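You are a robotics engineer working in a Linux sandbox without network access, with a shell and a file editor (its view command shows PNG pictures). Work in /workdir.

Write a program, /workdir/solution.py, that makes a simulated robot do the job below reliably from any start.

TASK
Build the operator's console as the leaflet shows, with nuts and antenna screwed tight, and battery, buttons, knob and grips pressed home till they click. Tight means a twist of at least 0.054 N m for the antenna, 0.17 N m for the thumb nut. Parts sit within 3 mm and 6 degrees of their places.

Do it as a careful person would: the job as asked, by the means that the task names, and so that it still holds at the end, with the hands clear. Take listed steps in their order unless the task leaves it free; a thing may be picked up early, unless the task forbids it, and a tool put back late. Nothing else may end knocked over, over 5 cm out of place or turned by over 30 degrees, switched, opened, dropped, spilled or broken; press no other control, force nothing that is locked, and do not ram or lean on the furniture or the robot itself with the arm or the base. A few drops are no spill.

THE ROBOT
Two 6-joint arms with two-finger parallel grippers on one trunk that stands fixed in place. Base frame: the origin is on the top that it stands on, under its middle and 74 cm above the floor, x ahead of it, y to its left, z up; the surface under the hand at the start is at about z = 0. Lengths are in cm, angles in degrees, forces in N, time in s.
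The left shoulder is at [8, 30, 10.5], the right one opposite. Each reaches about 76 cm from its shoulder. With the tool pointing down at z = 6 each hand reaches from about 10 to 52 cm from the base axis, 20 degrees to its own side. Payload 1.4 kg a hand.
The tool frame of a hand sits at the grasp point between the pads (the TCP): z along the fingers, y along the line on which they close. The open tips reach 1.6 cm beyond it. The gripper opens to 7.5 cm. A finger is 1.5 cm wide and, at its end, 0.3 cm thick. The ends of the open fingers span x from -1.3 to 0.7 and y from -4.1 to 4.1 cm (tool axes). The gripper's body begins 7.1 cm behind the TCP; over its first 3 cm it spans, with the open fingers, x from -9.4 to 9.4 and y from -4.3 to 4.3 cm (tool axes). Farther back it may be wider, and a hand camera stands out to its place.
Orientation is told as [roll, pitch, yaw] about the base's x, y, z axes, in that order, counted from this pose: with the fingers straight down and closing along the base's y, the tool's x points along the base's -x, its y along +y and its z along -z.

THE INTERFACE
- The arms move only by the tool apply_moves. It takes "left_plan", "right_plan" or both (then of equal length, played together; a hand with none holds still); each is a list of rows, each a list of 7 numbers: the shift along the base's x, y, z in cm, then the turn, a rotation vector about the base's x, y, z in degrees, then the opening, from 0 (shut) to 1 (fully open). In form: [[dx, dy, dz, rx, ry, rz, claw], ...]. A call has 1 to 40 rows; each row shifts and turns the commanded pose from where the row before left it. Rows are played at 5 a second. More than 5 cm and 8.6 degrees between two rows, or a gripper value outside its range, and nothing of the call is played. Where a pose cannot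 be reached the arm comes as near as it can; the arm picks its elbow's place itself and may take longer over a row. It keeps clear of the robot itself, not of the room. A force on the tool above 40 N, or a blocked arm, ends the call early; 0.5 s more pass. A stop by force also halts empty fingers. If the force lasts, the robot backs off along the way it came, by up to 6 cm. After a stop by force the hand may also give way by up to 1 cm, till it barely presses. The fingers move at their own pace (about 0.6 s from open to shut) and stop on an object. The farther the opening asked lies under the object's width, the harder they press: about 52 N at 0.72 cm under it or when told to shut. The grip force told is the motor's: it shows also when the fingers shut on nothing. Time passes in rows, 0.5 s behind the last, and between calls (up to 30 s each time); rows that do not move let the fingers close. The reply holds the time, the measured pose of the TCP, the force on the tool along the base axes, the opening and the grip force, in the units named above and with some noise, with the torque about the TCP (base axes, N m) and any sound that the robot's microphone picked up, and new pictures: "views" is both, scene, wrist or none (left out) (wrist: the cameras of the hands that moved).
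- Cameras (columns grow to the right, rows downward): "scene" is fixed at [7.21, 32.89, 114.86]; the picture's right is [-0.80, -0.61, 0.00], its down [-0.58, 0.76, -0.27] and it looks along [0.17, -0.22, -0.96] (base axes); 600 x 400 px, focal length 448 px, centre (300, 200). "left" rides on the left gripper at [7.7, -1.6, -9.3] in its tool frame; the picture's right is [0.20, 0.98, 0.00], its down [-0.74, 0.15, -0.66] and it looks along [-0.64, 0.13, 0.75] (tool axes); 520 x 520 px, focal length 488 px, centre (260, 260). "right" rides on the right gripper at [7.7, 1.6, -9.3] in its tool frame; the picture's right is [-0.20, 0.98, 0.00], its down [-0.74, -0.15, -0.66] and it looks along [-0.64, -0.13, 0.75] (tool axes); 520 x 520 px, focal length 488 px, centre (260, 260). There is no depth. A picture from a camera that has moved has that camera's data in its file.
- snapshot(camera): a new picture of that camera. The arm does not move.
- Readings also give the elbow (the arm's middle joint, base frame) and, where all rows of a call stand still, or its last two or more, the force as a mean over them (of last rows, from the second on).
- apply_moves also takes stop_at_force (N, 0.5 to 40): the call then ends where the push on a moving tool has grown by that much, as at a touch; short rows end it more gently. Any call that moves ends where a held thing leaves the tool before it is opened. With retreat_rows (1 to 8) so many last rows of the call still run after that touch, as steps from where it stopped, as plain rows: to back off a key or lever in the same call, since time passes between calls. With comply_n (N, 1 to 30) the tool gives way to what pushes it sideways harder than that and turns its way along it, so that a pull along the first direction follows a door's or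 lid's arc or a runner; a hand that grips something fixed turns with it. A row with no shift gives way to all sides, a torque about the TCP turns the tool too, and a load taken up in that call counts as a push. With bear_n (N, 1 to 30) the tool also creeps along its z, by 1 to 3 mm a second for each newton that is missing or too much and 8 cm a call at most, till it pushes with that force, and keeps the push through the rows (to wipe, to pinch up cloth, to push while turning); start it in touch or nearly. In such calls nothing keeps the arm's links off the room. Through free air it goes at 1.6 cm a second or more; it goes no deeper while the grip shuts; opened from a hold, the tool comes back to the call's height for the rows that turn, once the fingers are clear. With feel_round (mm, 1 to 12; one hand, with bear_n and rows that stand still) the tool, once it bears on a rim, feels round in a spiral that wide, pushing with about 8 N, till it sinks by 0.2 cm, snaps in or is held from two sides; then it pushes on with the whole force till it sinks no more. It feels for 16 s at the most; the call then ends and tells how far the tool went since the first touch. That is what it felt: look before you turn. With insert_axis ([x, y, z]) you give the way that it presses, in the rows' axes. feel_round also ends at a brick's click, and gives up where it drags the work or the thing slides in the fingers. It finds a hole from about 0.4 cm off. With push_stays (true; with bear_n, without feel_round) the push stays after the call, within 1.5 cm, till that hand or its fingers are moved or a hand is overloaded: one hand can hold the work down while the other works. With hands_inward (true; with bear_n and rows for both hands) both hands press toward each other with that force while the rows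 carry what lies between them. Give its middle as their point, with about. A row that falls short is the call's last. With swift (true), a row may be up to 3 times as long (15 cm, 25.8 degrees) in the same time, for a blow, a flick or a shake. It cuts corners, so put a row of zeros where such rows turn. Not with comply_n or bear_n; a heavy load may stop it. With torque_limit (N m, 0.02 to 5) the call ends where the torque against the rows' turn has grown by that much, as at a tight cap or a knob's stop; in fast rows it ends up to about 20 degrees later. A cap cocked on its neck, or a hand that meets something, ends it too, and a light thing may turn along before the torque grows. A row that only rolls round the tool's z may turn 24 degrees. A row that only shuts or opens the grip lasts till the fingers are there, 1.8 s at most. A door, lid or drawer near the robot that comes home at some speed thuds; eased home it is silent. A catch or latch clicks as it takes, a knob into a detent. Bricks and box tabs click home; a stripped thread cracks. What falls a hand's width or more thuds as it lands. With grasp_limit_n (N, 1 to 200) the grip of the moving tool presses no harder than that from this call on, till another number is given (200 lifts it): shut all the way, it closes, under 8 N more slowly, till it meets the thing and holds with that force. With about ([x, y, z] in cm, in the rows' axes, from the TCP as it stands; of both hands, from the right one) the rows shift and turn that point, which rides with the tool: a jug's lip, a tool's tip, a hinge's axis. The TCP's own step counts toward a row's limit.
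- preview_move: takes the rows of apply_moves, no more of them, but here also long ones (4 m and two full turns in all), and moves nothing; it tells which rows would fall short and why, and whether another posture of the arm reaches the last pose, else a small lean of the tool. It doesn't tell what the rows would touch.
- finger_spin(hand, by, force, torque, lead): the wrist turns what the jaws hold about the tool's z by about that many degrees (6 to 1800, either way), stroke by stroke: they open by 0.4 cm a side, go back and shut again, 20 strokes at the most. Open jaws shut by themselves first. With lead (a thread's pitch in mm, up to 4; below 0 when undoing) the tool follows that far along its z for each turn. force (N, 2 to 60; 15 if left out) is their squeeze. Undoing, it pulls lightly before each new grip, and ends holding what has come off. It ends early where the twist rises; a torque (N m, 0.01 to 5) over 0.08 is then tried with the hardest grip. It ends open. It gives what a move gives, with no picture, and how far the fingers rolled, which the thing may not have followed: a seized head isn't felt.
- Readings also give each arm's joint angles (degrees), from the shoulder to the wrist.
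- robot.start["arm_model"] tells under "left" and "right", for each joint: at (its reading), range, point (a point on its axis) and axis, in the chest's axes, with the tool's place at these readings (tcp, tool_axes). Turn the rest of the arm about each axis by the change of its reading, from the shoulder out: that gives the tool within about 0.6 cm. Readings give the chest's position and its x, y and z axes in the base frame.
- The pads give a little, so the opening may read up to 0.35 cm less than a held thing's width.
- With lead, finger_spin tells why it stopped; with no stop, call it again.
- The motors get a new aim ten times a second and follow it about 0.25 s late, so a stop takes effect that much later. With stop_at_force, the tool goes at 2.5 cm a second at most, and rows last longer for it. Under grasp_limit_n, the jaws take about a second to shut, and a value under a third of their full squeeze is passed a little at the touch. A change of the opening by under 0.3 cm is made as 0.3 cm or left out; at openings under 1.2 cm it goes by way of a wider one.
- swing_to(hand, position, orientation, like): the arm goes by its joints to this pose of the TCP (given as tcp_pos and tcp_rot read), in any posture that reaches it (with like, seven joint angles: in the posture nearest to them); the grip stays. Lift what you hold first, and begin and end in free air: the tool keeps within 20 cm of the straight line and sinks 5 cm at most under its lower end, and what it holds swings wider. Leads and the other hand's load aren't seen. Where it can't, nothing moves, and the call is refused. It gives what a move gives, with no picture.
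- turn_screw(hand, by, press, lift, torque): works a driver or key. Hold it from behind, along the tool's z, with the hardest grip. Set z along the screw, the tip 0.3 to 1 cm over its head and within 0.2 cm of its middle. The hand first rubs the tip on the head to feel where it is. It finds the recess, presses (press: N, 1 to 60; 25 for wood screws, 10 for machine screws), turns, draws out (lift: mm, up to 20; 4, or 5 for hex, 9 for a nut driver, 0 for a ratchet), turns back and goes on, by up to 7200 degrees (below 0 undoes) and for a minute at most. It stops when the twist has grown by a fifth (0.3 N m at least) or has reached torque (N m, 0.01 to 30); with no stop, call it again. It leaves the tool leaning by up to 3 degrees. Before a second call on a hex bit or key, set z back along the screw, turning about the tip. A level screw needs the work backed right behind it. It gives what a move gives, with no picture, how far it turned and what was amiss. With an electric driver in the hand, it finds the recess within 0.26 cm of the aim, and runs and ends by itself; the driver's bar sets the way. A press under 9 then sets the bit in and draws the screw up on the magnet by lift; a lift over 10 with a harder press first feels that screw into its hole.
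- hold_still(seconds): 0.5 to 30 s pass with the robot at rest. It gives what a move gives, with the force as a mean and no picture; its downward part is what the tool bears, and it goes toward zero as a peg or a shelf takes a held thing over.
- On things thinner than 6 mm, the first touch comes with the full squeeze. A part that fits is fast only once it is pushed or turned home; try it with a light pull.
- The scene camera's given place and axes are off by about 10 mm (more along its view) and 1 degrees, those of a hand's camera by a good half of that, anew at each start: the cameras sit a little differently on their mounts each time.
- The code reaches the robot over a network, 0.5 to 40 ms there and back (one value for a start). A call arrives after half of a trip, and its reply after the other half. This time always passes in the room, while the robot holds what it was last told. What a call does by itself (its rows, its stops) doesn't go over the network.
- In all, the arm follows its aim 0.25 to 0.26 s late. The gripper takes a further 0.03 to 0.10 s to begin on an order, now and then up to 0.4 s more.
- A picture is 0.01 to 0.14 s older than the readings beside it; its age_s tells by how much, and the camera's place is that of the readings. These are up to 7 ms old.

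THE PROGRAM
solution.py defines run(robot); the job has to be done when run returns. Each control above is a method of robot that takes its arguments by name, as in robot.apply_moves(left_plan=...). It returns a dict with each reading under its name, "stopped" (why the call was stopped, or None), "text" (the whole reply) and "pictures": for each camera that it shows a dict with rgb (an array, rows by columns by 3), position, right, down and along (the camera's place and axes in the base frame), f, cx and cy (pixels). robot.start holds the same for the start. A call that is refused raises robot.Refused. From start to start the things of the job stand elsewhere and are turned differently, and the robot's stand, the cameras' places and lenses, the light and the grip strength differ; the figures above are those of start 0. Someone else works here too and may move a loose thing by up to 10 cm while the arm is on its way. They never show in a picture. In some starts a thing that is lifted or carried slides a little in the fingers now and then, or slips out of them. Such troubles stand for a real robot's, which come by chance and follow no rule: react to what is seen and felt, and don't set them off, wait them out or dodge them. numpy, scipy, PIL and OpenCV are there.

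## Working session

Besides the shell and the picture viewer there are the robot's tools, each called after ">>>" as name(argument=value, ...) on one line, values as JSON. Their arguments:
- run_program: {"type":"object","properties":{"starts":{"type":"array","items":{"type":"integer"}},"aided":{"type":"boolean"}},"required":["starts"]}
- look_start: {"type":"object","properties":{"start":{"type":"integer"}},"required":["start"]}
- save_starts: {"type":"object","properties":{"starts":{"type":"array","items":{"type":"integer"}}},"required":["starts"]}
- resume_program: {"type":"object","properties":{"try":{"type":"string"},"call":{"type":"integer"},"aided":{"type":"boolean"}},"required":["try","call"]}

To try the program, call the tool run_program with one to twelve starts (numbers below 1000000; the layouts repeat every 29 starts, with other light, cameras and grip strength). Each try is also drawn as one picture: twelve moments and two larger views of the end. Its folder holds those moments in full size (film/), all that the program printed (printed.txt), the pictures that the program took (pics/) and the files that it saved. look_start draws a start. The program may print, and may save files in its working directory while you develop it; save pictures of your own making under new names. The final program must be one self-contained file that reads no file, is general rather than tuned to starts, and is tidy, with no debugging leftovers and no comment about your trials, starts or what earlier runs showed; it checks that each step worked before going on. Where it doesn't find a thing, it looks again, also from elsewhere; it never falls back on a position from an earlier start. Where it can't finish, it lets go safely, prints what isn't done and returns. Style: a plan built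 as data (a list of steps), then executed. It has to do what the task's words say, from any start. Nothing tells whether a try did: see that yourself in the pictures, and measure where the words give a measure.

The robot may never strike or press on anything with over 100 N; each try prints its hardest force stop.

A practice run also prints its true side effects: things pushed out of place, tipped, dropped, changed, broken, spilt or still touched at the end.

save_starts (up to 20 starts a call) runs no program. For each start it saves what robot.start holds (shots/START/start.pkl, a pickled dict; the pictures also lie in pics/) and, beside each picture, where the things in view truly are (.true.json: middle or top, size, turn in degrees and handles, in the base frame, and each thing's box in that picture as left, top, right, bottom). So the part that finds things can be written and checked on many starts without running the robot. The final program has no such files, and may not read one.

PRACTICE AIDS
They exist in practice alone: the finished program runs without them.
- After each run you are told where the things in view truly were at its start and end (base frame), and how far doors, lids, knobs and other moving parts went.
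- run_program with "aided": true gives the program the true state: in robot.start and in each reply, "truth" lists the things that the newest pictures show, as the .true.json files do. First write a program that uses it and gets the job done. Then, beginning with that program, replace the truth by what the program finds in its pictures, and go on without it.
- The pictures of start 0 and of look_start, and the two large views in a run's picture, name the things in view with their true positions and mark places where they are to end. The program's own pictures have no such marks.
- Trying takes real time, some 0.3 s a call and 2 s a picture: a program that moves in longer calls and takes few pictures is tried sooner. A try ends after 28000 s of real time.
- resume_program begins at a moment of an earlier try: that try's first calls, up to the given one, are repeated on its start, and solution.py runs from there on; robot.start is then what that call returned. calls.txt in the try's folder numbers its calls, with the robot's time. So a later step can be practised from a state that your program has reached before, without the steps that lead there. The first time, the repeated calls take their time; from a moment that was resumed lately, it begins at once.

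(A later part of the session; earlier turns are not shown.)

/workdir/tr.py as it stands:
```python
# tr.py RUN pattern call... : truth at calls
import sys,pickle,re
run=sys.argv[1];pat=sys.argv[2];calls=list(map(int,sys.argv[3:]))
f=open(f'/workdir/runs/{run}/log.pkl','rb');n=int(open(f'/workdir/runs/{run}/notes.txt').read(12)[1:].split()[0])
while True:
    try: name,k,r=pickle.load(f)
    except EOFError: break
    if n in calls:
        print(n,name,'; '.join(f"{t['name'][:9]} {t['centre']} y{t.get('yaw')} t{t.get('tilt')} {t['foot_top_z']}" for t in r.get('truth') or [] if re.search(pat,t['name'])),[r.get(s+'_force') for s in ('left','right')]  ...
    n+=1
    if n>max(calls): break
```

>>> run_program(starts=[1,3,7,11,16,22,25,0,18,19,26,27], aided=true)

```text
start 1: the program ran to its end; ended at 800 s after 272 calls; force stops 0; side effects: none; picture: runs/036_start1/film.png
truly, at the start (base frame, cm): circuit board middle [33.3, -39.6, 2.1], turned -67.0 degrees; face panel middle [44.3, 20.6, 1.0], turned -85.0 degrees; radio module middle [43.6, -11.7, 2.3], turned -140.0 degrees; joystick module middle [31.0, 15.0, 3.6], turned 50.0 degrees; dust boot middle [14.8, -17.2, 1.0], turned -149.0 degrees; joystick module middle [12.3, -10.6, 3.6], turned -162.0 degrees; dust boot middle [50.7, -18.8, 1.0], turned 156.0 degrees; battery middle [19.3, 14.8, 1.2], turned 48.0 degrees; antenna middle [50.6, -42.2, 3.1], turned -110.0 degrees; ball grip middle [14.3, 26.8, 1.4], turned -102.0 degrees; thumb nut middle [32.1, 30.8, 0.8], turned -39.0 degrees; ball grip middle [35.3, -56.2, 1.4], turned 130.0 degrees; thumb nut middle [12.5, -48.7, 0.8], turned -42.0 degrees; green button middle [51.7, -61.2, 0.7], turned -153.0 degrees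; yellow button middle [31.0, 20.3, 0.7], turned 178.0 degrees; blue button middle [19.6, -43.3, 0.7], turned -123.0 degrees
truly, at the end (base frame, cm): circuit board middle [33.3, -39.6, 2.1], turned -67.0 degrees; face panel middle [44.3, 20.6, 1.0], turned -85.0 degrees; radio module middle [49.5, -11.5, 1.5], turned -30.0 degrees; joystick module middle [29.5, -23.8, 4.3], turned 178.0 degrees; dust boot middle [14.8, -17.2, 1.0], turned -149.0 degrees; joystick module middle [30.0, -7.8, 4.3], turned 178.0 degrees; dust boot middle [50.7, -18.8, 1.0], turned 156.0 degrees; battery middle [19.3, 14.8, 1.2], turned 48.0 degrees; antenna middle [50.6, -42.2, 3.1], turned -110.0 degrees; ball grip middle [14.3, 26.8, 1.4], turned -102.0 degrees; thumb nut middle [32.1, 30.8, 0.8], turned -39.0 degrees; ball grip middle [35.3, -56.2, 1.4], turned 130.0 degrees; thumb nut middle [12.5, -48.7, 0.8], turned -42.0 degrees; green button middle [51.7, -61.2, 0.7], turned -153.0 degrees; yellow button middle [31.0, 20.3, 0.7], turned 178.0 degrees; blue button middle [19.6, -43.3, 0.7], turned -123.0 degrees
step 2 RuntimeError('dev time limit')
cpu 108

start 3: the program ran to its end; ended at 1821 s after 1277 calls; force stops 0; side effects: none; picture: runs/036_start3/film.png
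truly, at the start (base frame, cm): circuit board middle [47.7, -34.7, 2.1], turned -102.0 degrees; face panel middle [57.4, 24.9, 1.0], turned 19.0 degrees; radio module middle [45.8, -9.6, 2.3], turned 56.0 degrees; joystick module middle [30.3, 18.0, 3.6], turned 24.0 degrees; dust boot middle [49.9, -2.4, 1.0], turned 6.0 degrees; joystick module middle [12.4, -49.5, 3.6], turned 110.0 degrees; dust boot middle [16.7, -17.3, 1.0], turned -115.0 degrees; battery middle [10.5, 2.3, 1.2], turned -177.0 degrees; antenna middle [42.1, -49.1, 3.1], turned -115.0 degrees; ball grip middle [22.7, 21.8, 1.4], turned -12.0 degrees; thumb nut middle [17.5, -6.1, 0.8], turned -4.0 degrees; ball grip middle [44.9, -58.5, 1.4], turned 9.0 degrees; thumb nut middle [53.0, -22.7, 0.8], turned 166.0 degrees; yellow button middle [44.9, 1.9, 0.7], turned 97.0 degrees; blue button middle [29.7, -38.8, 0.7], turned 28.0 degrees; white button middle [36.6, 10.8, 0.7], turned 41.0 degrees
truly, at the end (base frame, cm): face panel middle [31.6, -12.0, 5.0], turned -90.0 degrees; radio module middle [35.9, -19.8, 3.0], turned 89.0 degrees; dust boot middle [27.6, -19.9, 5.4], turned 144.0 degrees; dust boot middle [27.5, -3.9, 5.4], turned 92.0 degrees; antenna middle [35.9, -19.8, 7.6], turned 123.0 degrees; ball grip middle [27.6, -3.9, 8.4], turned -109.0 degrees; thumb nut middle [32.2, -1.2, 5.1], turned 150.0 degrees; ball grip middle [27.6, -20.0, 8.4], turned -112.0 degrees; thumb nut middle [32.1, -22.8, 5.1], turned -9.0 degrees; green button middle [27.3, -7.9, 5.3], turned -80.0 degrees; yellow button middle [27.3, -10.6, 5.3], turned 39.0 degrees; blue button middle [27.3, -13.3, 5.3], turned -93.0 degrees; white button middle [27.3, -16.0, 5.3], turned 175.0 degrees; dial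 knob middle [36.1, -9.2, 5.4], turned 7.0 degrees; stop button middle [36.0, -14.6, 5.8], turned 177.0 degrees; console case middle [31.6, -12.0, 2.7], turned -90.0 degrees
cpu 132

start 7: the program ran to its end; ended at 1767 s after 1076 calls; force stops 0; side effects: none; picture: runs/036_start7/film.png
truly, at the start (base frame, cm): circuit board middle [31.1, -39.8, 2.1], turned 4.0 degrees; face panel middle [45.2, 17.2, 1.0], turned -86.0 degrees; radio module middle [42.3, -29.5, 2.3], turned -42.0 degrees; joystick module middle [19.5, 14.4, 3.6], turned 158.0 degrees; dust boot middle [18.6, -4.0, 1.0], turned -45.0 degrees; joystick module middle [44.5, -38.0, 3.6], turned 18.0 degrees; dust boot middle [46.6, -12.6, 1.0], turned 141.0 degrees; battery middle [48.8, -0.8, 1.2], turned 128.0 degrees; antenna middle [40.2, -53.0, 3.1], turned -80.0 degrees; ball grip middle [9.4, 15.1, 1.4], turned 142.0 degrees; thumb nut middle [23.8, 5.0, 0.8], turned -33.0 degrees; ball grip middle [20.8, -53.3, 1.4], turned 179.0 degrees; thumb nut middle [51.5, -20.1, 0.8], turned 5.0 degrees; green button middle [12.6, -39.1, 0.7], turned -142.0 degrees; yellow button middle [31.7, 27.3, 0.7], turned 150.0 degrees; blue button middle [39.4, -60.5, 0.7], turned 145.0 degrees
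truly, at the end (base frame, cm): face panel middle [31.6, -12.1, 5.0], turned -90.0 degrees; radio module middle [36.0, -19.8, 3.0], turned -91.0 degrees; dust boot middle [27.5, -4.0, 5.4], turned 106.0 degrees; joystick module middle [27.6, -4.0, 4.3], turned 90.0 degrees; dust boot middle [27.6, -19.9, 5.4], turned 142.0 degrees; antenna middle [36.0, -19.8, 7.6], turned -18.0 degrees; ball grip middle [27.6, -20.0, 8.4], turned 67.0 degrees; thumb nut middle [32.2, -1.2, 5.1], turned -58.0 degrees; ball grip middle [27.6, -4.0, 8.4], turned 30.0 degrees; thumb nut middle [32.1, -22.8, 5.1], turned 162.0 degrees; green button middle [27.3, -8.0, 5.3], turned 140.0 degrees; yellow button middle [27.3, -10.7, 5.3], turned 70.0 degrees; blue button middle [27.3, -13.4, 5.3], turned -133.0 degrees; white button middle [27.3, -16.1, 5.3], turned -22.0 degrees; dial knob middle [36.1, -9.2, 5.4], turned -121.0 degrees; stop button middle [36.0, -14.6, 5.8], turned 49.0 degrees
cpu 131

start 11: the program ran to its end; ended at 2090 s after 1289 calls; force stops 0; side effects: none; picture: runs/036_start11/film.png
truly, at the start (base frame, cm): circuit board middle [40.0, -19.2, 2.1], turned 83.0 degrees; face panel middle [47.9, 41.2, 1.0], turned -132.0 degrees; radio module middle [47.3, -5.9, 2.3], turned 153.0 degrees; joystick module middle [15.7, 35.4, 3.6], turned -174.0 degrees; dust boot middle [46.9, 21.2, 1.0], turned 143.0 degrees; dust boot middle [12.3, -23.5, 1.0], turned -81.0 degrees; battery middle [40.9, 8.6, 1.2], turned 178.0 degrees; antenna middle [28.1, -36.2, 3.1], turned -107.0 degrees; thumb nut middle [2.9, 17.3, 0.8], turned 128.0 degrees; ball grip middle [33.1, -41.8, 1.4], turned 8.0 degrees; thumb nut middle [28.1, -23.2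, 0.8], turned 10.0 degrees; green button middle [29.5, -17.1, 0.7], turned -161.0 degrees; yellow button middle [30.5, 19.5, 0.7], turned 86.0 degrees; blue button middle [14.9, -32.7, 0.7], turned 23.0 degrees; white button middle [15.6, 42.7, 0.7], turned -172.0 degrees; dial knob middle [28.3, 23.8, 0.9], turned 96.0 degrees
truly, at the end (base frame, cm): face panel middle [26.6, 3.0, 5.0], turned -91.0 degrees; dust boot middle [22.7, 11.1, 5.4], turned 123.0 degrees; dust boot middle [22.4, -4.8, 5.4], turned -129.0 degrees; antenna middle [30.8, -4.8, 7.6], turned 94.0 degrees; ball grip middle [22.7, 11.1, 8.4], turned -135.0 degrees; thumb nut middle [27.0, -7.8, 5.1], turned -54.0 degrees; ball grip middle [22.4, -4.9, 8.4], turned 76.0 degrees; thumb nut middle [27.4, 13.8, 5.1], turned -157.0 degrees; green button middle [22.3, 7.1, 5.3], turned -148.0 degrees; yellow button middle [22.3, 4.4, 5.3], turned -93.0 degrees; blue button middle [22.2, 1.7, 5.3], turned -99.0 degrees; white button middle [22.2, -1.0, 5.3], turned -14.0 degrees; dial knob middle [31.1, 5.7, 5.4], turned 110.0 degrees; stop button middle [30.9, 0.3, 5.8], turned -66.0 degrees; console case middle [26.6, 3.0, 2.7], turned -91.0 degrees; tennis ball middle [56.4, -27.6, 3.7], turned 69.0 degrees
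cpu 162

start 16: the program ran to its end; ended at 1719 s after 1007 calls; force stops 0; side effects: none; picture: runs/036_start16/film.png
truly, at the start (base frame, cm): circuit board middle [48.4, -4.2, 2.1], turned 33.0 degrees; face panel middle [43.9, 49.5, 1.0], turned -97.0 degrees; radio module middle [23.5, -5.8, 2.3], turned 92.0 degrees; joystick module middle [19.0, 57.5, 3.6], turned -176.0 degrees; dust boot middle [31.3, 45.1, 1.0], turned -82.0 degrees; joystick module middle [15.5, 16.7, 3.6], turned 50.0 degrees; dust boot middle [35.5, -0.2, 1.0], turned 73.0 degrees; battery middle [48.7, 25.4, 1.2], turned 107.0 degrees; antenna middle [33.0, -23.3, 3.1], turned -72.0 degrees; ball grip middle [25.6, 46.7, 1.4], turned -6.0 degrees; thumb nut middle [45.2, 12.7, 0.8], turned 62.0 degrees; ball grip middle [6.4, -10.7, 1.4], turned 129.0 degrees; thumb nut middle [30.2, -3.6, 0.8], turned 105.0 degrees; green button middle [20.7, 0.9, 0.7], turned 30.0 degrees; yellow button middle [53.3, 15.3, 0.7], turned -148.0 degrees; blue button middle [52.2, 8.3, 0.7], turned 48.0 degrees
truly, at the end (base frame, cm): face panel middle [31.6, 17.9, 5.0], turned -90.0 degrees; radio module middle [36.0, 10.2, 3.0], turned 89.0 degrees; dust boot middle [27.6, 26.0, 5.4], turned 77.0 degrees; joystick module middle [27.6, 26.0, 4.3], turned 90.0 degrees; dust boot middle [27.5, 9.9, 5.4], turned 69.0 degrees; antenna middle [36.0, 10.2, 7.6], turned 26.0 degrees; ball grip middle [27.6, 26.0, 8.4], turned 153.0 degrees; thumb nut middle [32.2, 7.2, 5.1], turned 28.0 degrees; ball grip middle [27.5, 10.0, 8.4], turned -164.0 degrees; thumb nut middle [32.2, 28.8, 5.1], turned 143.0 degrees; green button middle [27.3, 22.1, 5.3], turned 45.0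 degrees; yellow button middle [27.3, 19.4, 5.3], turned -151.0 degrees; blue button middle [27.3, 16.7, 5.3], turned 70.0 degrees; white button middle [27.3, 14.0, 5.3], turned -137.0 degrees; dial knob middle [36.1, 20.8, 5.4], turned -171.0 degrees; stop button middle [36.0, 15.4, 5.8], turned -173.0 degrees
cpu 132

start 22: the program ran to its end; ended at 963 s after 676 calls; force stops 0; side effects: console nut0 is still touched; picture: runs/036_start22/film.png
truly, at the start (base frame, cm): circuit board middle [48.1, -24.3, 2.1], turned -91.0 degrees; face panel middle [48.1, 28.4, 1.0], turned 177.0 degrees; radio module middle [18.3, -15.1, 2.3], turned -45.0 degrees; joystick module middle [29.0, 22.5, 3.6], turned -143.0 degrees; dust boot middle [17.0, 11.8, 1.0], turned -35.0 degrees; joystick module middle [25.6, -26.6, 3.6], turned 150.0 degrees; dust boot middle [33.0, -54.1, 1.0], turned -42.0 degrees; battery middle [50.6, -6.9, 1.2], turned -156.0 degrees; antenna middle [31.7, -41.8, 3.1], turned -68.0 degrees; thumb nut middle [43.4, -14.7, 0.8], turned 108.0 degrees; ball grip middle [16.4, -26.7, 1.4], turned 143.0 degrees; thumb nut middle [6.7, -5.2, 0.8], turned -4.0 degrees; green button middle [41.6, -49.0, 0.7], turned -159.0 degrees; yellow button middle [13.8, 20.2, 0.7], turned 100.0 degrees; blue button middle [32.5, -21.6, 0.7], turned 27.0 degrees; white button middle [28.8, 39.8, 0.7], turned -171.0 degrees
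truly, at the end (base frame, cm): circuit board middle [31.5, -1.9, 3.3], turned -90.0 degrees; face panel middle [31.5, -2.0, 5.0], turned -90.0 degrees; joystick module middle [27.5, 6.1, 4.3], turned 180.0 degrees; dust boot middle [17.0, 11.8, 1.0], turned -35.0 degrees; joystick module middle [27.4, -9.9, 4.3], turned 180.0 degrees; dust boot middle [33.0, -54.1, 1.0], turned -42.0 degrees; antenna middle [31.7, -41.8, 3.1], turned -68.0 degrees; ball grip middle [14.1, 35.0, 1.4], turned -129.0 degrees; thumb nut middle [32.1, 8.9, 5.2], turned 110.0 degrees; ball grip middle [16.4, -26.7, 1.4], turned 143.0 degrees; thumb nut middle [6.7, -5.2, 0.8], turned -4.0 degrees; green button middle [41.6, -49.0, 0.7], turned -159.0 degrees; yellow button middle [13.8, 20.2, 0.7], turned 100.0 degrees; blue button middle [32.5, -21.6, 0.7], turned 27.0 degrees; white button middle [28.8, 39.8, 0.7], turned -171.0 degrees; dial knob middle [41.8, 16.6, 0.9], turned -33.0 degrees
step 6 RuntimeError('dev time limit')
cpu 84

start 25: the program ran to its end; ended at 2599 s after 1559 calls; force stops 0; side effects: console ball1 is still touched; picture: runs/036_start25/film.png
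truly, at the start (base frame, cm): circuit board middle [43.1, -17.8, 2.1], turned -86.0 degrees; face panel middle [56.3, 40.1, 1.0], turned -129.0 degrees; radio module middle [49.4, -6.3, 2.3], turned -32.0 degrees; joystick module middle [27.7, 20.9, 3.6], turned -21.0 degrees; dust boot middle [21.4, 21.2, 1.0], turned -93.0 degrees; joystick module middle [23.5, -28.9, 3.6], turned -102.0 degrees; dust boot middle [40.3, -29.6, 1.0], turned -50.0 degrees; battery middle [46.9, 5.0, 1.2], turned -89.0 degrees; antenna middle [51.8, -30.1, 3.1], turned -106.0 degrees; ball grip middle [14.2, 5.2, 1.4], turned 3.0 degrees; thumb nut middle [13.4, -0.6, 0.8], turned 137.0 degrees; ball grip middle [39.6, -35.2, 1.4], turned 12.0 degrees; thumb nut middle [27.7, -36.0, 0.8], turned -132.0 degrees; green button middle [13.1, -25.7, 0.7], turned 78.0 degrees; yellow button middle [35.7, 23.9, 0.7], turned -1.0 degrees; blue button middle [14.8, -17.1, 0.7], turned 6.0 degrees
truly, at the end (base frame, cm): face panel middle [31.9, 2.9, 5.0], turned -91.0 degrees; dust boot middle [28.1, 11.1, 5.4], turned 48.0 degrees; joystick module middle [27.8, -4.9, 4.3], turned -91.0 degrees; dust boot middle [27.9, -4.9, 5.4], turned 6.0 degrees; antenna middle [36.1, -4.9, 7.6], turned 39.0 degrees; ball grip middle [28.1, 11.1, 8.4], turned 66.0 degrees; thumb nut middle [32.8, 13.8, 5.1], turned -42.0 degrees; ball grip middle [27.8, -4.9, 9.2], turned 42.0 degrees; thumb nut middle [32.3, -7.8, 5.1], turned -56.0 degrees; green button middle [27.7, 7.1, 5.3], turned -129.0 degrees; yellow button middle [27.7, 4.4, 5.3], turned -5.0 degrees; blue button middle [27.6, 1.7, 5.3], turned -67.0 degrees; white button middle [27.6, -1.0, 5.3], turned 115.0 degrees; dial knob middle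 [36.5, 5.7, 5.4], turned 166.0 degrees; stop button middle [36.3, 0.3, 5.8], turned -31.0 degrees; console case middle [31.9, 3.0, 2.7], turned -91.0 degrees
step 18 RuntimeError('dev time limit')
cpu 186

start 0: the program ran to its end; ended at 1763 s after 1078 calls; force stops 0; side effects: none; picture: runs/036_start0/film.png
truly, at the start (base frame, cm): circuit board middle [48.1, -9.4, 2.1], turned -73.0 degrees; face panel middle [47.7, 41.0, 1.0], turned -90.0 degrees; radio module middle [17.2, -5.1, 2.3], turned 30.0 degrees; joystick module middle [48.4, 11.2, 3.6], turned 26.0 degrees; dust boot middle [30.9, 40.1, 1.0], turned 146.0 degrees; joystick module middle [26.7, -15.0, 3.6], turned -139.0 degrees; dust boot middle [24.0, -35.3, 1.0], turned -17.0 degrees; battery middle [45.8, 3.3, 1.2], turned 7.0 degrees; antenna middle [39.6, -35.9, 3.1], turned -120.0 degrees; ball grip middle [31.5, 55.7, 1.4], turned -33.0 degrees; thumb nut middle [13.8, 39.5, 0.8], turned -20.0 degrees; ball grip middle [18.8, -29.1, 1.4], turned -98.0 degrees; thumb nut middle [15.3, 4.2, 0.8], turned -105.0 degrees; green button middle [45.6, -41.1, 0.7], turned -24.0 degrees; yellow button middle [15.1, 34.9, 0.7], turned -12.0 degrees; blue button middle [53.6, 8.9, 0.7], turned 172.0 degrees
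truly, at the end (base frame, cm): face panel middle [31.7, 7.9, 5.0], turned -90.0 degrees; dust boot middle [27.6, 16.0, 5.4], turned -70.0 degrees; dust boot middle [27.5, 0.0, 5.4], turned 71.0 degrees; antenna middle [36.0, 0.2, 7.6], turned -43.0 degrees; ball grip middle [27.6, 16.1, 8.4], turned -40.0 degrees; thumb nut middle [32.2, -2.8, 5.1], turned 21.0 degrees; ball grip middle [27.5, 0.0, 8.4], turned -13.0 degrees; thumb nut middle [32.3, 18.8, 5.1], turned -41.0 degrees; green button middle [27.4, 12.1, 5.3], turned 36.0 degrees; yellow button middle [27.3, 9.4, 5.3], turned -30.0 degrees; blue button middle [27.3, 6.7, 5.3], turned -53.0 degrees; white button middle [27.3, 4.0, 5.3], turned 63.0 degrees; dial knob middle [36.2, 10.8, 5.4], turned -119.0 degrees; stop button middle [36.0, 5.4, 5.8], turned -115.0 degrees; console case middle [31.6, 8.0, 2.7], turned -90.0 degrees; tennis ball middle [48.9, -28.1, 3.7], turned 94.0 degrees
cpu 136

start 18: the program ran to its end; ended at 767 s after 333 calls; force stops 0; side effects: console dish was pushed out of place; picture: runs/036_start18/film.png
truly, at the start (base frame, cm): circuit board middle [41.9, -3.7, 2.1], turned -94.0 degrees; face panel middle [56.3, 53.7, 1.0], turned 8.0 degrees; radio module middle [44.6, 36.2, 2.3], turned 93.0 degrees; joystick module middle [26.1, 54.9, 3.6], turned 135.0 degrees; dust boot middle [24.6, 47.8, 1.0], turned -15.0 degrees; joystick module middle [17.9, 1.2, 3.6], turned -80.0 degrees; dust boot middle [24.8, -14.0, 1.0], turned 37.0 degrees; battery middle [17.4, 26.4, 1.2], turned 73.0 degrees; antenna middle [36.7, -15.7, 3.1], turned -51.0 degrees; ball grip middle [29.6, 41.3, 1.4], turned -79.0 degrees; thumb nut middle [18.6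, 19.6, 0.8], turned 140.0 degrees; ball grip middle [52.7, -25.3, 1.4], turned -17.0 degrees; thumb nut middle [19.9, 11.8, 0.8], turned 157.0 degrees; green button middle [25.0, -27.2, 0.7], turned 23.0 degrees; yellow button middle [4.8, 46.1, 0.7], turned 88.0 degrees; blue button middle [43.3, 5.6, 0.7], turned -28.0 degrees
truly, at the end (base frame, cm): circuit board middle [31.4, 17.9, 3.3], turned -90.0 degrees; face panel middle [39.2, 45.0, 2.1], turned 89.0 degrees; radio module middle [35.7, 10.1, 3.0], turned 90.0 degrees; joystick module middle [27.4, 10.0, 4.3], turned 0.0 degrees; dust boot middle [24.6, 47.8, 1.0], turned -15.0 degrees; joystick module middle [27.4, 26.0, 4.3], turned -91.0 degrees; dust boot middle [24.8, -14.0, 1.0], turned 37.0 degrees; battery middle [35.6, 25.9, 1.9], turned -90.0 degrees; ball grip middle [29.6, 41.3, 1.4], turned -79.0 degrees; thumb nut middle [18.6, 19.6, 0.8], turned 140.0 degrees; thumb nut middle [19.9, 11.8, 0.8], turned 157.0 degrees; green button middle [25.0, -27.2, 0.7], turned 23.0 degrees; yellow button middle [4.8, 46.1, 0.7], turned 88.0 degrees; white button middle [18.7, 54.8, 0.7], turned -172.0 degrees; dial knob middle [34.9, 48.5, 0.9], turned -103.0 degrees; stop button middle [19.8, -25.8, 1.2], turned 73.0 degrees
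FAILED step 5
cpu 95

start 19: the program ran to its end; ended at 1697 s after 1036 calls; force stops 0; side effects: none; picture: runs/036_start19/film.png
truly, at the start (base frame, cm): circuit board middle [42.9, -33.2, 2.1], turned -90.0 degrees; face panel middle [45.4, 21.8, 1.0], turned -96.0 degrees; radio module middle [43.6, 1.2, 2.3], turned 95.0 degrees; joystick module middle [19.8, 20.8, 3.6], turned 90.0 degrees; dust boot middle [12.1, -4.8, 1.0], turned -131.0 degrees; joystick module middle [10.6, -50.5, 3.6], turned -10.0 degrees; dust boot middle [42.9, -24.0, 1.0], turned 145.0 degrees; battery middle [47.9, -4.9, 1.2], turned -146.0 degrees; antenna middle [39.0, -48.6, 3.1], turned -119.0 degrees; ball grip middle [33.1, 7.7, 1.4], turned -87.0 degrees; thumb nut middle [18.5, -21.4, 0.8], turned 78.0 degrees; ball grip middle [48.1, -12.9, 1.4], turned -1.0 degrees; thumb nut middle [13.3, -20.5, 0.8], turned -174.0 degrees; green button middle [33.8, -63.4, 0.7], turned -9.0 degrees; yellow button middle [24.8, 10.8, 0.7], turned 56.0 degrees; blue button middle [26.3, -32.0, 0.7], turned 33.0 degrees
truly, at the end (base frame, cm): face panel middle [31.6, -12.1, 5.0], turned -90.0 degrees; dust boot middle [27.6, -4.0, 5.4], turned 121.0 degrees; dust boot middle [27.7, -20.0, 5.4], turned 53.0 degrees; antenna middle [36.0, -19.8, 7.6], turned 133.0 degrees; ball grip middle [27.6, -4.0, 8.4], turned 60.0 degrees; thumb nut middle [32.1, -1.2, 5.1], turned 123.0 degrees; ball grip middle [27.7, -20.0, 8.4], turned 178.0 degrees; thumb nut middle [32.3, -22.8, 5.1], turned -77.0 degrees; green button middle [27.3, -8.0, 5.3], turned 93.0 degrees; yellow button middle [27.3, -10.7, 5.3], turned -168.0 degrees; blue button middle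 [27.3, -13.4, 5.3], turned -43.0 degrees; white button middle [27.3, -16.1, 5.3], turned -33.0 degrees; dial knob middle [36.1, -9.2, 5.4], turned 65.0 degrees; stop button middle [36.0, -14.6, 5.8], turned -103.0 degrees; console case middle [31.6, -12.0, 2.7], turned -90.0 degrees
cpu 131

start 26: the program ran to its end; ended at 732 s after 353 calls; force stops 0; side effects: console stick0 is still touched; picture: runs/036_start26/film.png
truly, at the start (base frame, cm): circuit board middle [29.8, -35.0, 2.1], turned 106.0 degrees; face panel middle [57.4, 42.2, 1.0], turned 173.0 degrees; radio module middle [46.8, -9.5, 2.3], turned 89.0 degrees; joystick module middle [31.5, 27.7, 3.6], turned 53.0 degrees; dust boot middle [17.9, 19.5, 1.0], turned 128.0 degrees; joystick module middle [42.9, 6.5, 3.6], turned 103.0 degrees; dust boot middle [32.0, -13.3, 1.0], turned -160.0 degrees; battery middle [17.0, 31.1, 1.2], turned -149.0 degrees; antenna middle [39.0, -18.2, 3.1], turned -110.0 degrees; ball grip middle [17.1, 8.9, 1.4], turned 55.0 degrees; thumb nut middle [38.2, 26.8, 0.8], turned -77.0 degrees; ball grip middle [25.5, -13.3, 1.4], turned 57.0 degrees; thumb nut middle [9.7, -9.6, 0.8], turned 2.0 degrees; green button middle [10.4, 5.5, 0.7], turned -91.0 degrees; yellow button middle [11.7, 40.7, 0.7], turned 69.0 degrees; blue button middle [20.7, -5.4, 0.7], turned 126.0 degrees
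truly, at the end (base frame, cm): circuit board middle [29.8, -35.0, 2.1], turned 106.0 degrees; face panel middle [57.4, 42.2, 1.0], turned 173.0 degrees; radio module middle [46.8, -9.5, 2.3], turned 89.0 degrees; joystick module middle [29.8, 20.0, 7.6], turned 10.0 degrees; dust boot middle [17.9, 19.5, 1.0], turned 128.0 degrees; joystick module middle [42.9, 6.5, 3.6], turned 103.0 degrees; dust boot middle [32.0, -13.3, 1.0], turned -160.0 degrees; battery middle [17.0, 31.1, 1.2], turned -149.0 degrees; antenna middle [39.0, -18.2, 3.1], turned -110.0 degrees; ball grip middle [17.1, 8.9, 1.4], turned 55.0 degrees; ball grip middle [25.5, -13.3, 1.4], turned 57.0 degrees; thumb nut middle [9.7, -9.6, 0.8], turned 2.0 degrees; green button middle [10.4, 5.5, 0.7], turned -91.0 degrees; yellow button middle [11.7, 40.7, 0.7], turned 69.0 degrees; blue button middle [20.7, -5.4, 0.7], turned 126.0 degrees; white button middle [23.9, 26.0, 0.7], turned 40.0 degrees
step 0 RuntimeError('dev time limit')
cpu 109

start 27: the program ran to its end; ended at 1597 s after 982 calls; force stops 0; side effects: none; picture: runs/036_start27/film.png
truly, at the start (base frame, cm): circuit board middle [43.0, -6.6, 2.1], turned -89.0 degrees; face panel middle [46.1, 47.8, 1.0], turned -89.0 degrees; radio module middle [44.6, 16.0, 2.3], turned -154.0 degrees; dust boot middle [29.0, 36.9, 1.0], turned -136.0 degrees; joystick module middle [30.5, -3.9, 3.6], turned -162.0 degrees; dust boot middle [14.4, -5.9, 1.0], turned -174.0 degrees; battery middle [50.7, 6.2, 1.2], turned 163.0 degrees; antenna middle [33.6, -8.7, 3.1], turned -99.0 degrees; ball grip middle [19.2, 18.4, 1.4], turned -4.0 degrees; thumb nut middle [51.0, 22.4, 0.8], turned -45.0 degrees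; thumb nut middle [46.0, 25.9, 0.8], turned -142.0 degrees; green button middle [10.9, 18.1, 0.7], turned -75.0 degrees; yellow button middle [17.0, 13.3, 0.7], turned -75.0 degrees; blue button middle [21.1, 11.6, 0.7], turned 103.0 degrees; white button middle [17.5, 24.5, 0.7], turned 15.0 degrees; dial knob middle [34.7, 37.0, 0.9], turned -43.0 degrees
truly, at the end (base frame, cm): face panel middle [31.6, 17.9, 5.0], turned -90.0 degrees; dust boot middle [27.5, 26.0, 5.4], turned 158.0 degrees; antenna middle [35.9, 10.2, 7.6], turned -77.0 degrees; ball grip middle [27.5, 26.0, 8.4], turned 59.0 degrees; thumb nut middle [32.1, 7.2, 5.1], turned -83.0 degrees; ball grip middle [27.5, 10.0, 8.4], turned -47.0 degrees; thumb nut middle [32.1, 28.8, 5.1], turned 177.0 degrees; green button middle [27.2, 22.0, 5.3], turned 102.0 degrees; yellow button middle [27.2, 19.3, 5.3], turned -72.0 degrees; blue button middle [27.2, 16.6, 5.3], turned -161.0 degrees; white button middle [27.2, 13.9, 5.3], turned 18.0 degrees; dial knob middle [36.0, 20.8, 5.4], turned -62.0 degrees; stop button middle [35.9, 15.4, 5.8], turned -135.0 degrees; console case middle [31.5, 18.0, 2.7], turned -90.0 degrees; short post middle [28.3, -69.5, 2.5], turned -90.0 degrees; long post middle [33.7, -69.5, 4.5], turned -90.0 degrees
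cpu 137
```

```bash
cd /workdir; for s in 1 22 25 18 26 3 7 11 16 0 19 27; do echo == $s; grep -E "TROUBLE|STOPPED|REFUSED|DRIFT|NO VIEW" runs/036_start$s/notes.txt | cut -c1-140 | head -14; done
```

```text
== 1
[50 116s] DRIFT [ 0.01 -0.96  1.74  3.17  0.14 -0.16]
[85 169s] TROUBLE stopped in row 14 (right hand): the held thing left the tool; the commanded pose is now the measured one
[87 174s] DRIFT [-0.98  0.29  0.92 -7.6   6.    0.06]
[90 178s] DRIFT [-1.27  0.69  0.46 -6.01  6.57  0.26]
[93 184s] DRIFT [-1.39  0.45  0.76 -6.2   6.84 -1.25]
[96 190s] DRIFT [-1.47  1.85  1.15 -5.46  7.05 -1.43]
[99 194s] DRIFT [-1.43  0.96  1.46 -5.52  6.83 -1.99]
[102 198s] DRIFT [-1.16  0.39  1.58 -5.14  5.61 -0.59]
[105 203s] DRIFT [ 0.42  3.26  3.03 -5.55 -0.03  0.84]
[137 301s] NO VIEW [17. 27.  0.]
[165 414s] DRIFT [ 0.82  0.33 -0.27 -0.54  0.58  3.87]
[172 430s] TROUBLE the radio module is nowhere to be seen
[172 430s] NO VIEW [ 5.29 23.56  0.  ]
[202 543s] NO VIEW [17. 27.  0.]
== 22
[623 879s] TROUBLE the thumb nut does not get tight
== 25
[81 173s] TROUBLE the fingers have not taken the radio module properly
[93 200s] TROUBLE stopped in row 25 (right hand): the held thing left the tool; the commanded pose is now the measured one
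[673 1132s] TROUBLE something is in the way of the antenna
[1262 1966s] TROUBLE stopped in row 10 (right hand): the held thing left the tool; the commanded pose is now the measured one
[1268 1986s] DRIFT [ 0.82 -2.06  3.88 -4.14 -1.92  2.19]
[1290 2042s] TROUBLE the fingers have not taken the ball grip properly
[1402 2284s] TROUBLE the ball grip does not go in
[1422 2321s] TROUBLE the fingers have not taken the ball grip properly
[1438 2348s] TROUBLE the fingers have not taken the ball grip properly
[1450 2368s] TROUBLE the fingers have not taken the ball grip properly
== 18
[261 477s] TROUBLE the face panel does not go down
[270 513s] TROUBLE the face panel is not where it was
[278 549s] TROUBLE the face panel is not where it was
[288 591s] TROUBLE the face panel is not where it was
[299 634s] TROUBLE the face panel is not where it was
[310 677s] TROUBLE the face panel is not where it was
[321 721s] TROUBLE the face panel is not where it was
[332 764s] TROUBLE the face panel is not where it was
== 26
[30 105s] DRIFT [-0.74  1.86  2.43 -3.17 -1.33 -0.33]
[33 108s] DRIFT [-0.39  3.04  3.23 -5.49 -0.65  0.21]
[35 110s] TROUBLE the arm does not follow
[54 145s] DRIFT [ 0.01  1.13  2.6  -5.33  0.13  0.05]
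[56 147s] TROUBLE the arm does not follow
[76 185s] DRIFT [-0.02  1.53  2.23 -4.66  0.38  0.16]
[78 188s] DRIFT [ 0.    3.17  0.93 -0.82  0.    0.1 ]
[81 192s] DRIFT [ 0.    1.32  2.38 -4.86  0.29  0.17]
[83 194s] DRIFT [ 0.    3.01  0.82 -0.74  0.    0.  ]
[90 205s] DRIFT [ 0.    1.16  2.44 -4.92  0.49  0.  ]
[92 207s] DRIFT [ 0.    3.02  0.57 -0.49  0.    0.  ]
[99 218s] DRIFT [ 0.    1.35  2.29 -4.59  0.46  0.  ]
[101 220s] DRIFT [ 0.    3.01  0.68 -0.63  0.    0.  ]
[108 230s] DRIFT [ 0.    1.21  2.35 -4.69  0.53  0.  ]
== 3
[100 217s] TROUBLE the radio module is not where it was
[819 1280s] TROUBLE the fingers have not taken the green button properly
[901 1303s] TROUBLE the fingers have not taken the green button properly
[1159 1605s] TROUBLE the fingers have not taken the dust boot properly
== 7
== 11
[524 966s] NO VIEW [17. 27.  0.]
[534 999s] NO VIEW [ 17. -27.   0.]
== 16
== 0
== 19
== 27
[79 172s] DRIFT [0.1  0.23 0.39 4.24 0.18 0.11]
[672 1129s] STOPPED ["row 12 (row 12: the arm would meet the robot's body; short by 0.6 cm and 3.0 degrees)"]
[673 1129s] TROUBLE the arm cannot get there
```

```bash
cd /workdir; awk -F'[][ ]' '$2>=72 && $2<=108' runs/036_start1/notes.txt | grep -E "PLAN|GRIP|TROUBLE|LOOK|TEXT|DRIFT|FOUND|blob" | cut -c1-190 | head -50; python tr.py 036_start1 radio 84 86 89 92 105 120
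```

```text
[73 148s]  blob 363 [ 41.57 -10.93] [('white button', '0.11 0.75 0.43')]
[73 148s] LOOK right [ 25.8  -20.26  10.1 ] seen ['case', 'joystick module']
[73 148s] PLAN radio module 5.01 right [ 42.05 -12.18] lean [-0. -0.] None 1.80
[74 154s]  blob 1757 [ 40.2  -12.48] []
[74 154s]  blob 1547 [ 37.78 -13.35] []
[74 154s]  blob 715 [ 55.62 -39.  ] [('dust boot', '0.38 0.72 0.37'), ('antenna', '0.03 0.21 0.42')]
[74 154s]  blob 605 [ 58.99 -33.61] [('white button', '0.22 0.35 0.64'), ('dial knob', '0.11 0.32 0.34'), ('battery', '0.05 0.52 0.49')]
[74 154s]  blob 194 [ 36.15 -36.4 ] [('green button', '0.22 0.44 0.30')]
[74 154s] LOOK right [ 41.87 -12.22   9.34] seen ['case', 'radio module', 'dust boot', 'leaflet']
[76 156s]  blob 5078 [ 37.8  -14.31] []
[76 156s]  blob 1869 [ 39.97 -14.3 ] []
[76 156s]  blob 1786 [ 56.58 -25.12] [('white button', '0.22 0.38 0.91'), ('leaflet', '0.20 0.50 0.01'), ('dust boot', '0.04 0.29 0.84')]
[76 156s]  blob 1157 [ 40.33 -11.3 ] []
[76 156s] LOOK right [ 42.17 -12.34   3.67] seen ['case', 'radio module', 'dust boot']
[79 160s]  blob 5657 [ 37.81 -14.2 ] []
[79 160s]  blob 3286 [ 40.07 -12.93] []
[79 160s]  blob 1509 [ 56.47 -24.67] [('white button', '0.27 0.44 0.70'), ('battery', '0.01 0.65 0.27'), ('battery', '0.01 0.63 0.28')]
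[79 160s] LOOK right [ 42.17 -12.21   3.56] seen ['case', 'radio module', 'dust boot']
[81 163s]  blob 11178 [ 38.6  -13.92] [('dust boot', '0.04 0.14 0.82')]
[81 163s]  blob 575 [ 55.97 -23.74] [('white button', '0.33 0.49 0.31'), ('battery', '0.02 0.71 0.10'), ('battery', '0.01 0.17 0.63')]
[81 163s] LOOK right [ 42.1  -12.25   2.84] seen ['case', 'radio module', 'dust boot']
[83 165s] GRIP radio module right opening 3.49 pad in part [-0.   -0.03  1.84] off [-0.03 -0.01 -0.04 -0.37 -0.01 -0.06]
[83 165s] LOOK right [ 42.09 -12.23   2.84] seen ['radio module']
[84 169s] TEXT apply_moves ['stopped in row 14 (right hand): the held thing left the tool; the commanded pose is now the measured one']
[85 169s] TROUBLE stopped in row 14 (right hand): the held thing left the tool; the commanded pose is now the measured one
[87 174s] DRIFT [-0.98  0.29  0.92 -7.6   6.    0.06]
[90 178s] DRIFT [-1.27  0.69  0.46 -6.01  6.57  0.26]
[93 184s] DRIFT [-1.39  0.45  0.76 -6.2   6.84 -1.25]
[96 190s] DRIFT [-1.47  1.85  1.15 -5.46  7.05 -1.43]
[99 194s] DRIFT [-1.43  0.96  1.46 -5.52  6.83 -1.99]
[102 198s] DRIFT [-1.16  0.39  1.58 -5.14  5.61 -0.59]
[105 203s] DRIFT [ 0.42  3.26  3.03 -5.55 -0.03  0.84]
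84 apply_moves radio mod [35.9, -19.8, 3.0] y-89.0 t0 [0.7, 5.3] 
86 apply_moves radio mod [35.9, -19.8, 3.0] y-89.0 t0 [0.7, 5.3] 
89 swing_to radio mod [37.7, -24.4, 3.9] y-147.0 t9 [1.4, 6.4] 
92 swing_to radio mod [38.4, -26.0, 3.7] y179.0 t10 [1.1, 6.4] 
105 apply_moves radio mod [42.8, -12.4, 6.2] y-142.0 t5 [3.7, 8.7] 
120 apply_moves radio mod [49.5, -11.5, 1.5] y-30.0 t123 [-1.3, 4.2] 
```

View /workdir/runs/036_start1/film.png

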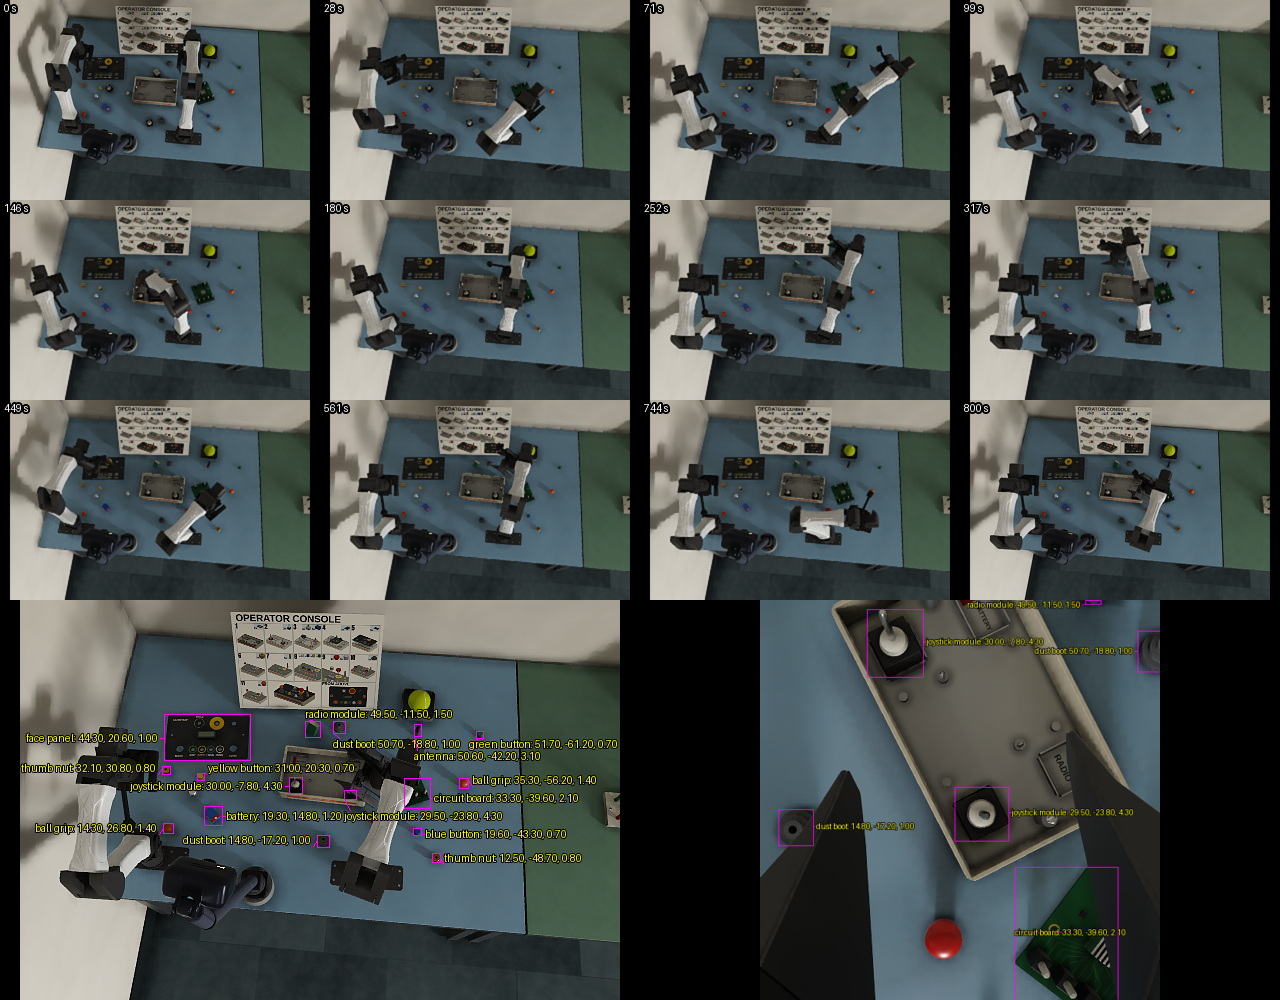

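```bash
cd /workdir; awk -F'[][ ]' '$2>=14 && $2<=58' runs/036_start26/notes.txt | grep -E "PLAN|GRIP|TROUBLE|LOOK|TEXT|DRIFT|FOUND|home|held 1|SUNK|TRUTH" | cut -c1-170 | head -60; python tr.py 036_start26 "joystick|case" 1 28 29 33 36 54 300
```

```text
[14 52s] LOOK left [29.45 57.95 20.28] seen []
[16 62s]  FOUND dust boot [ 35.86 -11.2  -35.77] False
[16 62s]  FOUND ball grip [ 29.05 -11.62 -36.98] False
[16 62s]  FOUND blue button [ 23.75  -4.08 -23.46] False
[16 62s] LOOK right [ 32.38 -10.24  21.62] seen ['joystick module', 'dust boot', 'ball grip', 'blue button']
[17 67s]  FOUND stop button [ 17.12  -9.92 -20.5 ] False
[17 67s]  FOUND ball grip [ 27.11  -9.36 -33.28] [ 28.23 -12.09 -36.98]
[17 67s]  FOUND thumb nut [  9.86  -6.95 -29.19] False
[17 67s]  FOUND blue button [ 21.1   -1.94 -38.11] False
[17 67s] LOOK right [  9.68 -11.46  19.81] seen ['stop button', 'ball grip', 'thumb nut']
[18 72s]  FOUND case [ 32.05   7.72 -84.49] [ 27.67   4.25 -98.07]
[18 72s]  FOUND leaflet [ 59.35  -2.24 -85.79] [ 51.11  -6.81 -97.4 ]
[18 72s]  FOUND radio module [48.9  -8.98 91.65] False
[18 72s] LOOK right [ 41.86 -13.45  19.96] seen ['case', 'leaflet', 'radio module']
[19 76s] LOOK right [ 45.4  -28.26  21.27] seen ['ball in its dish']
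[20 80s]  FOUND circuit board [ 31.28 -34.35 107.09] False
[20 80s]  FOUND antenna [ 39.1  -17.3  -32.06] False
[20 80s] LOOK right [ 30.8  -26.86  21.14] seen ['dust boot', 'ball grip', 'circuit board', 'antenna']
[20 80s] PLAN joystick module 9.64 left [30.37 23.41] lean [-8. -0.] None 1.80
[22 89s] LOOK left [30.51 23.98  9.51] seen ['joystick module', 'dial knob', 'white button', 'thumb nut']
[22 89s]   home 11.68 over 6.67 tilt 16.29
[24 92s]  FOUND thumb nut [36.85 22.11 13.73] [ 36.87  22.13 -44.52]
[24 92s] LOOK left [30.31 24.16  3.4 ] seen ['joystick module', 'white button']
[24 92s]   home 2.15 over 0.56 tilt 0.45
[26 94s]  FOUND thumb nut [36.9  22.11 11.18] [36.85 22.11 13.73]
[26 94s] LOOK left [30.5  23.96  3.44] seen ['joystick module', 'white button']
[26 94s]   home 0.78 over 0.59 tilt 0.33
[27 96s]  FOUND thumb nut [36.88 22.11 14.51] [36.9  22.11 11.18]
[27 96s] LOOK left [30.33 23.96  2.89] seen ['joystick module', 'white button']
[29 99s] GRIP joystick module left opening 3.31 pad in part [ 0.02 -0.08  1.91] off [ 0.09 -0.01 -0.05  0.4  -0.24  0.29]
[29 99s] LOOK left [30.33 23.96  2.91] seen ['joystick module']
[30 105s] DRIFT [-0.74  1.86  2.43 -3.17 -1.33 -0.33]
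[32 105s]   held 1 edges 0.85 like 0.48 surprise 1.27 [ 0.01  0.01 -0.02 -0.41 -0.34 -0.09]
[32 105s] LOOK left [27.72 16.12  8.12] seen []
[32 105s]   home 9.37 over 3.72 tilt 8.19
[33 108s] DRIFT [-0.39  3.04  3.23 -5.49 -0.65  0.21]
[35 110s] TROUBLE the arm does not follow
[37 117s]   held 1 edges 0.81 like 0.55 surprise 0.43 [ 0.01  0.01 -0.02 -0.26 -0.13  0.08]
[37 117s] LOOK left [39.03 28.35  4.98] seen ['face panel']
[42 124s] LOOK left [38.97 28.18  9.05] seen ['face panel', 'joystick module']
[43 127s] LOOK left [38.94 28.27 15.59] seen ['face panel', 'joystick module']
[43 127s] PLAN joystick module 4.13 left [38.74 28.15] lean [-0. -0.] None 1.80
[44 129s] LOOK left [38.6  28.33  8.93] seen ['face panel', 'joystick module']
[44 129s]   home 11.96 over 6.08 tilt 12.00
[46 132s] LOOK left [38.75 28.19  3.44] seen ['joystick module', 'face panel']
[46 132s]   home 1.38 over 0.59 tilt 0.42
[49 135s] LOOK left [38.83 28.16  3.27] seen ['joystick module', 'face panel']
[49 135s]   home 0.58 over 0.42 tilt 0.54
[50 137s] LOOK left [38.74 28.15  2.77] seen ['joystick module', 'face panel']
[52 138s] GRIP joystick module left opening 3.31 pad in part [ 0.02 -0.12  1.84] off [ 0.12 -0.01  0.01  0.54  0.23  0.82]
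[52 138s] LOOK left [38.78 28.14  2.84] seen ['joystick module']
[53 142s]   held 1 edges 0.80 like 0.63 surprise 0.52 [ 0.    0.04 -0.03  0.3  -0.19  0.01]
[53 142s] LOOK left [27.26 16.93  6.79] seen ['white button']
[53 142s]   home 14.64 over 2.44 tilt 7.27
[54 145s] DRIFT [ 0.01  1.13  2.6  -5.33  0.13  0.05]
[56 147s] TROUBLE the arm does not follow
[58 152s]   held 1 edges 0.80 like 0.40 surprise 0.44 [-0.01  0.02 -0.03 -0.25  0.01  0.08]
[58 152s] LOOK left [39.03 28.18  5.15] seen ['face panel', 'thumb nut']
1 swing_to joystick  [31.5, 27.7, 3.6] y53.0 t0 [0.0, 7.2]; joystick  [42.9, 6.5, 3.6] y103.0 t0 [0.0, 7.2] 
28 apply_moves joystick  [31.5, 27.7, 3.6] y53.0 t0 [0.0, 7.2]; joystick  [42.9, 6.5, 3.6] y103.0 t0 [0.0, 7.2] 
29 snapshot joystick  [31.5, 27.7, 3.6] y53.0 t0 [0.0, 7.2]; joystick  [42.9, 6.5, 3.6] y103.0 t0 [0.0, 7.2] 
33 apply_moves joystick  [30.0, 20.0, 8.8] y-79.0 t3 [5.1, 12.5]; joystick  [42.9, 6.5, 3.6] y103.0 t0 [0.0, 7.2] 
36 apply_moves joystick  [30.0, 20.0, 8.9] y-79.0 t3 [5.1, 12.6]; joystick  [42.9, 6.5, 3.6] y103.0 t0 [0.0, 7.2] 
54 apply_moves joystick  [29.5, 20.1, 7.6] y11.0 t0 [4.0, 11.2]; joystick  [42.9, 6.5, 3.6] y103.0 t0 [0.0, 7.2] 
300 apply_moves joystick  [29.5, 20.2, 7.6] y10.0 t1 [4.0, 11.2]; joystick  [42.9, 6.5, 3.6] y103.0 t0 [0.0, 7.2] 
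```

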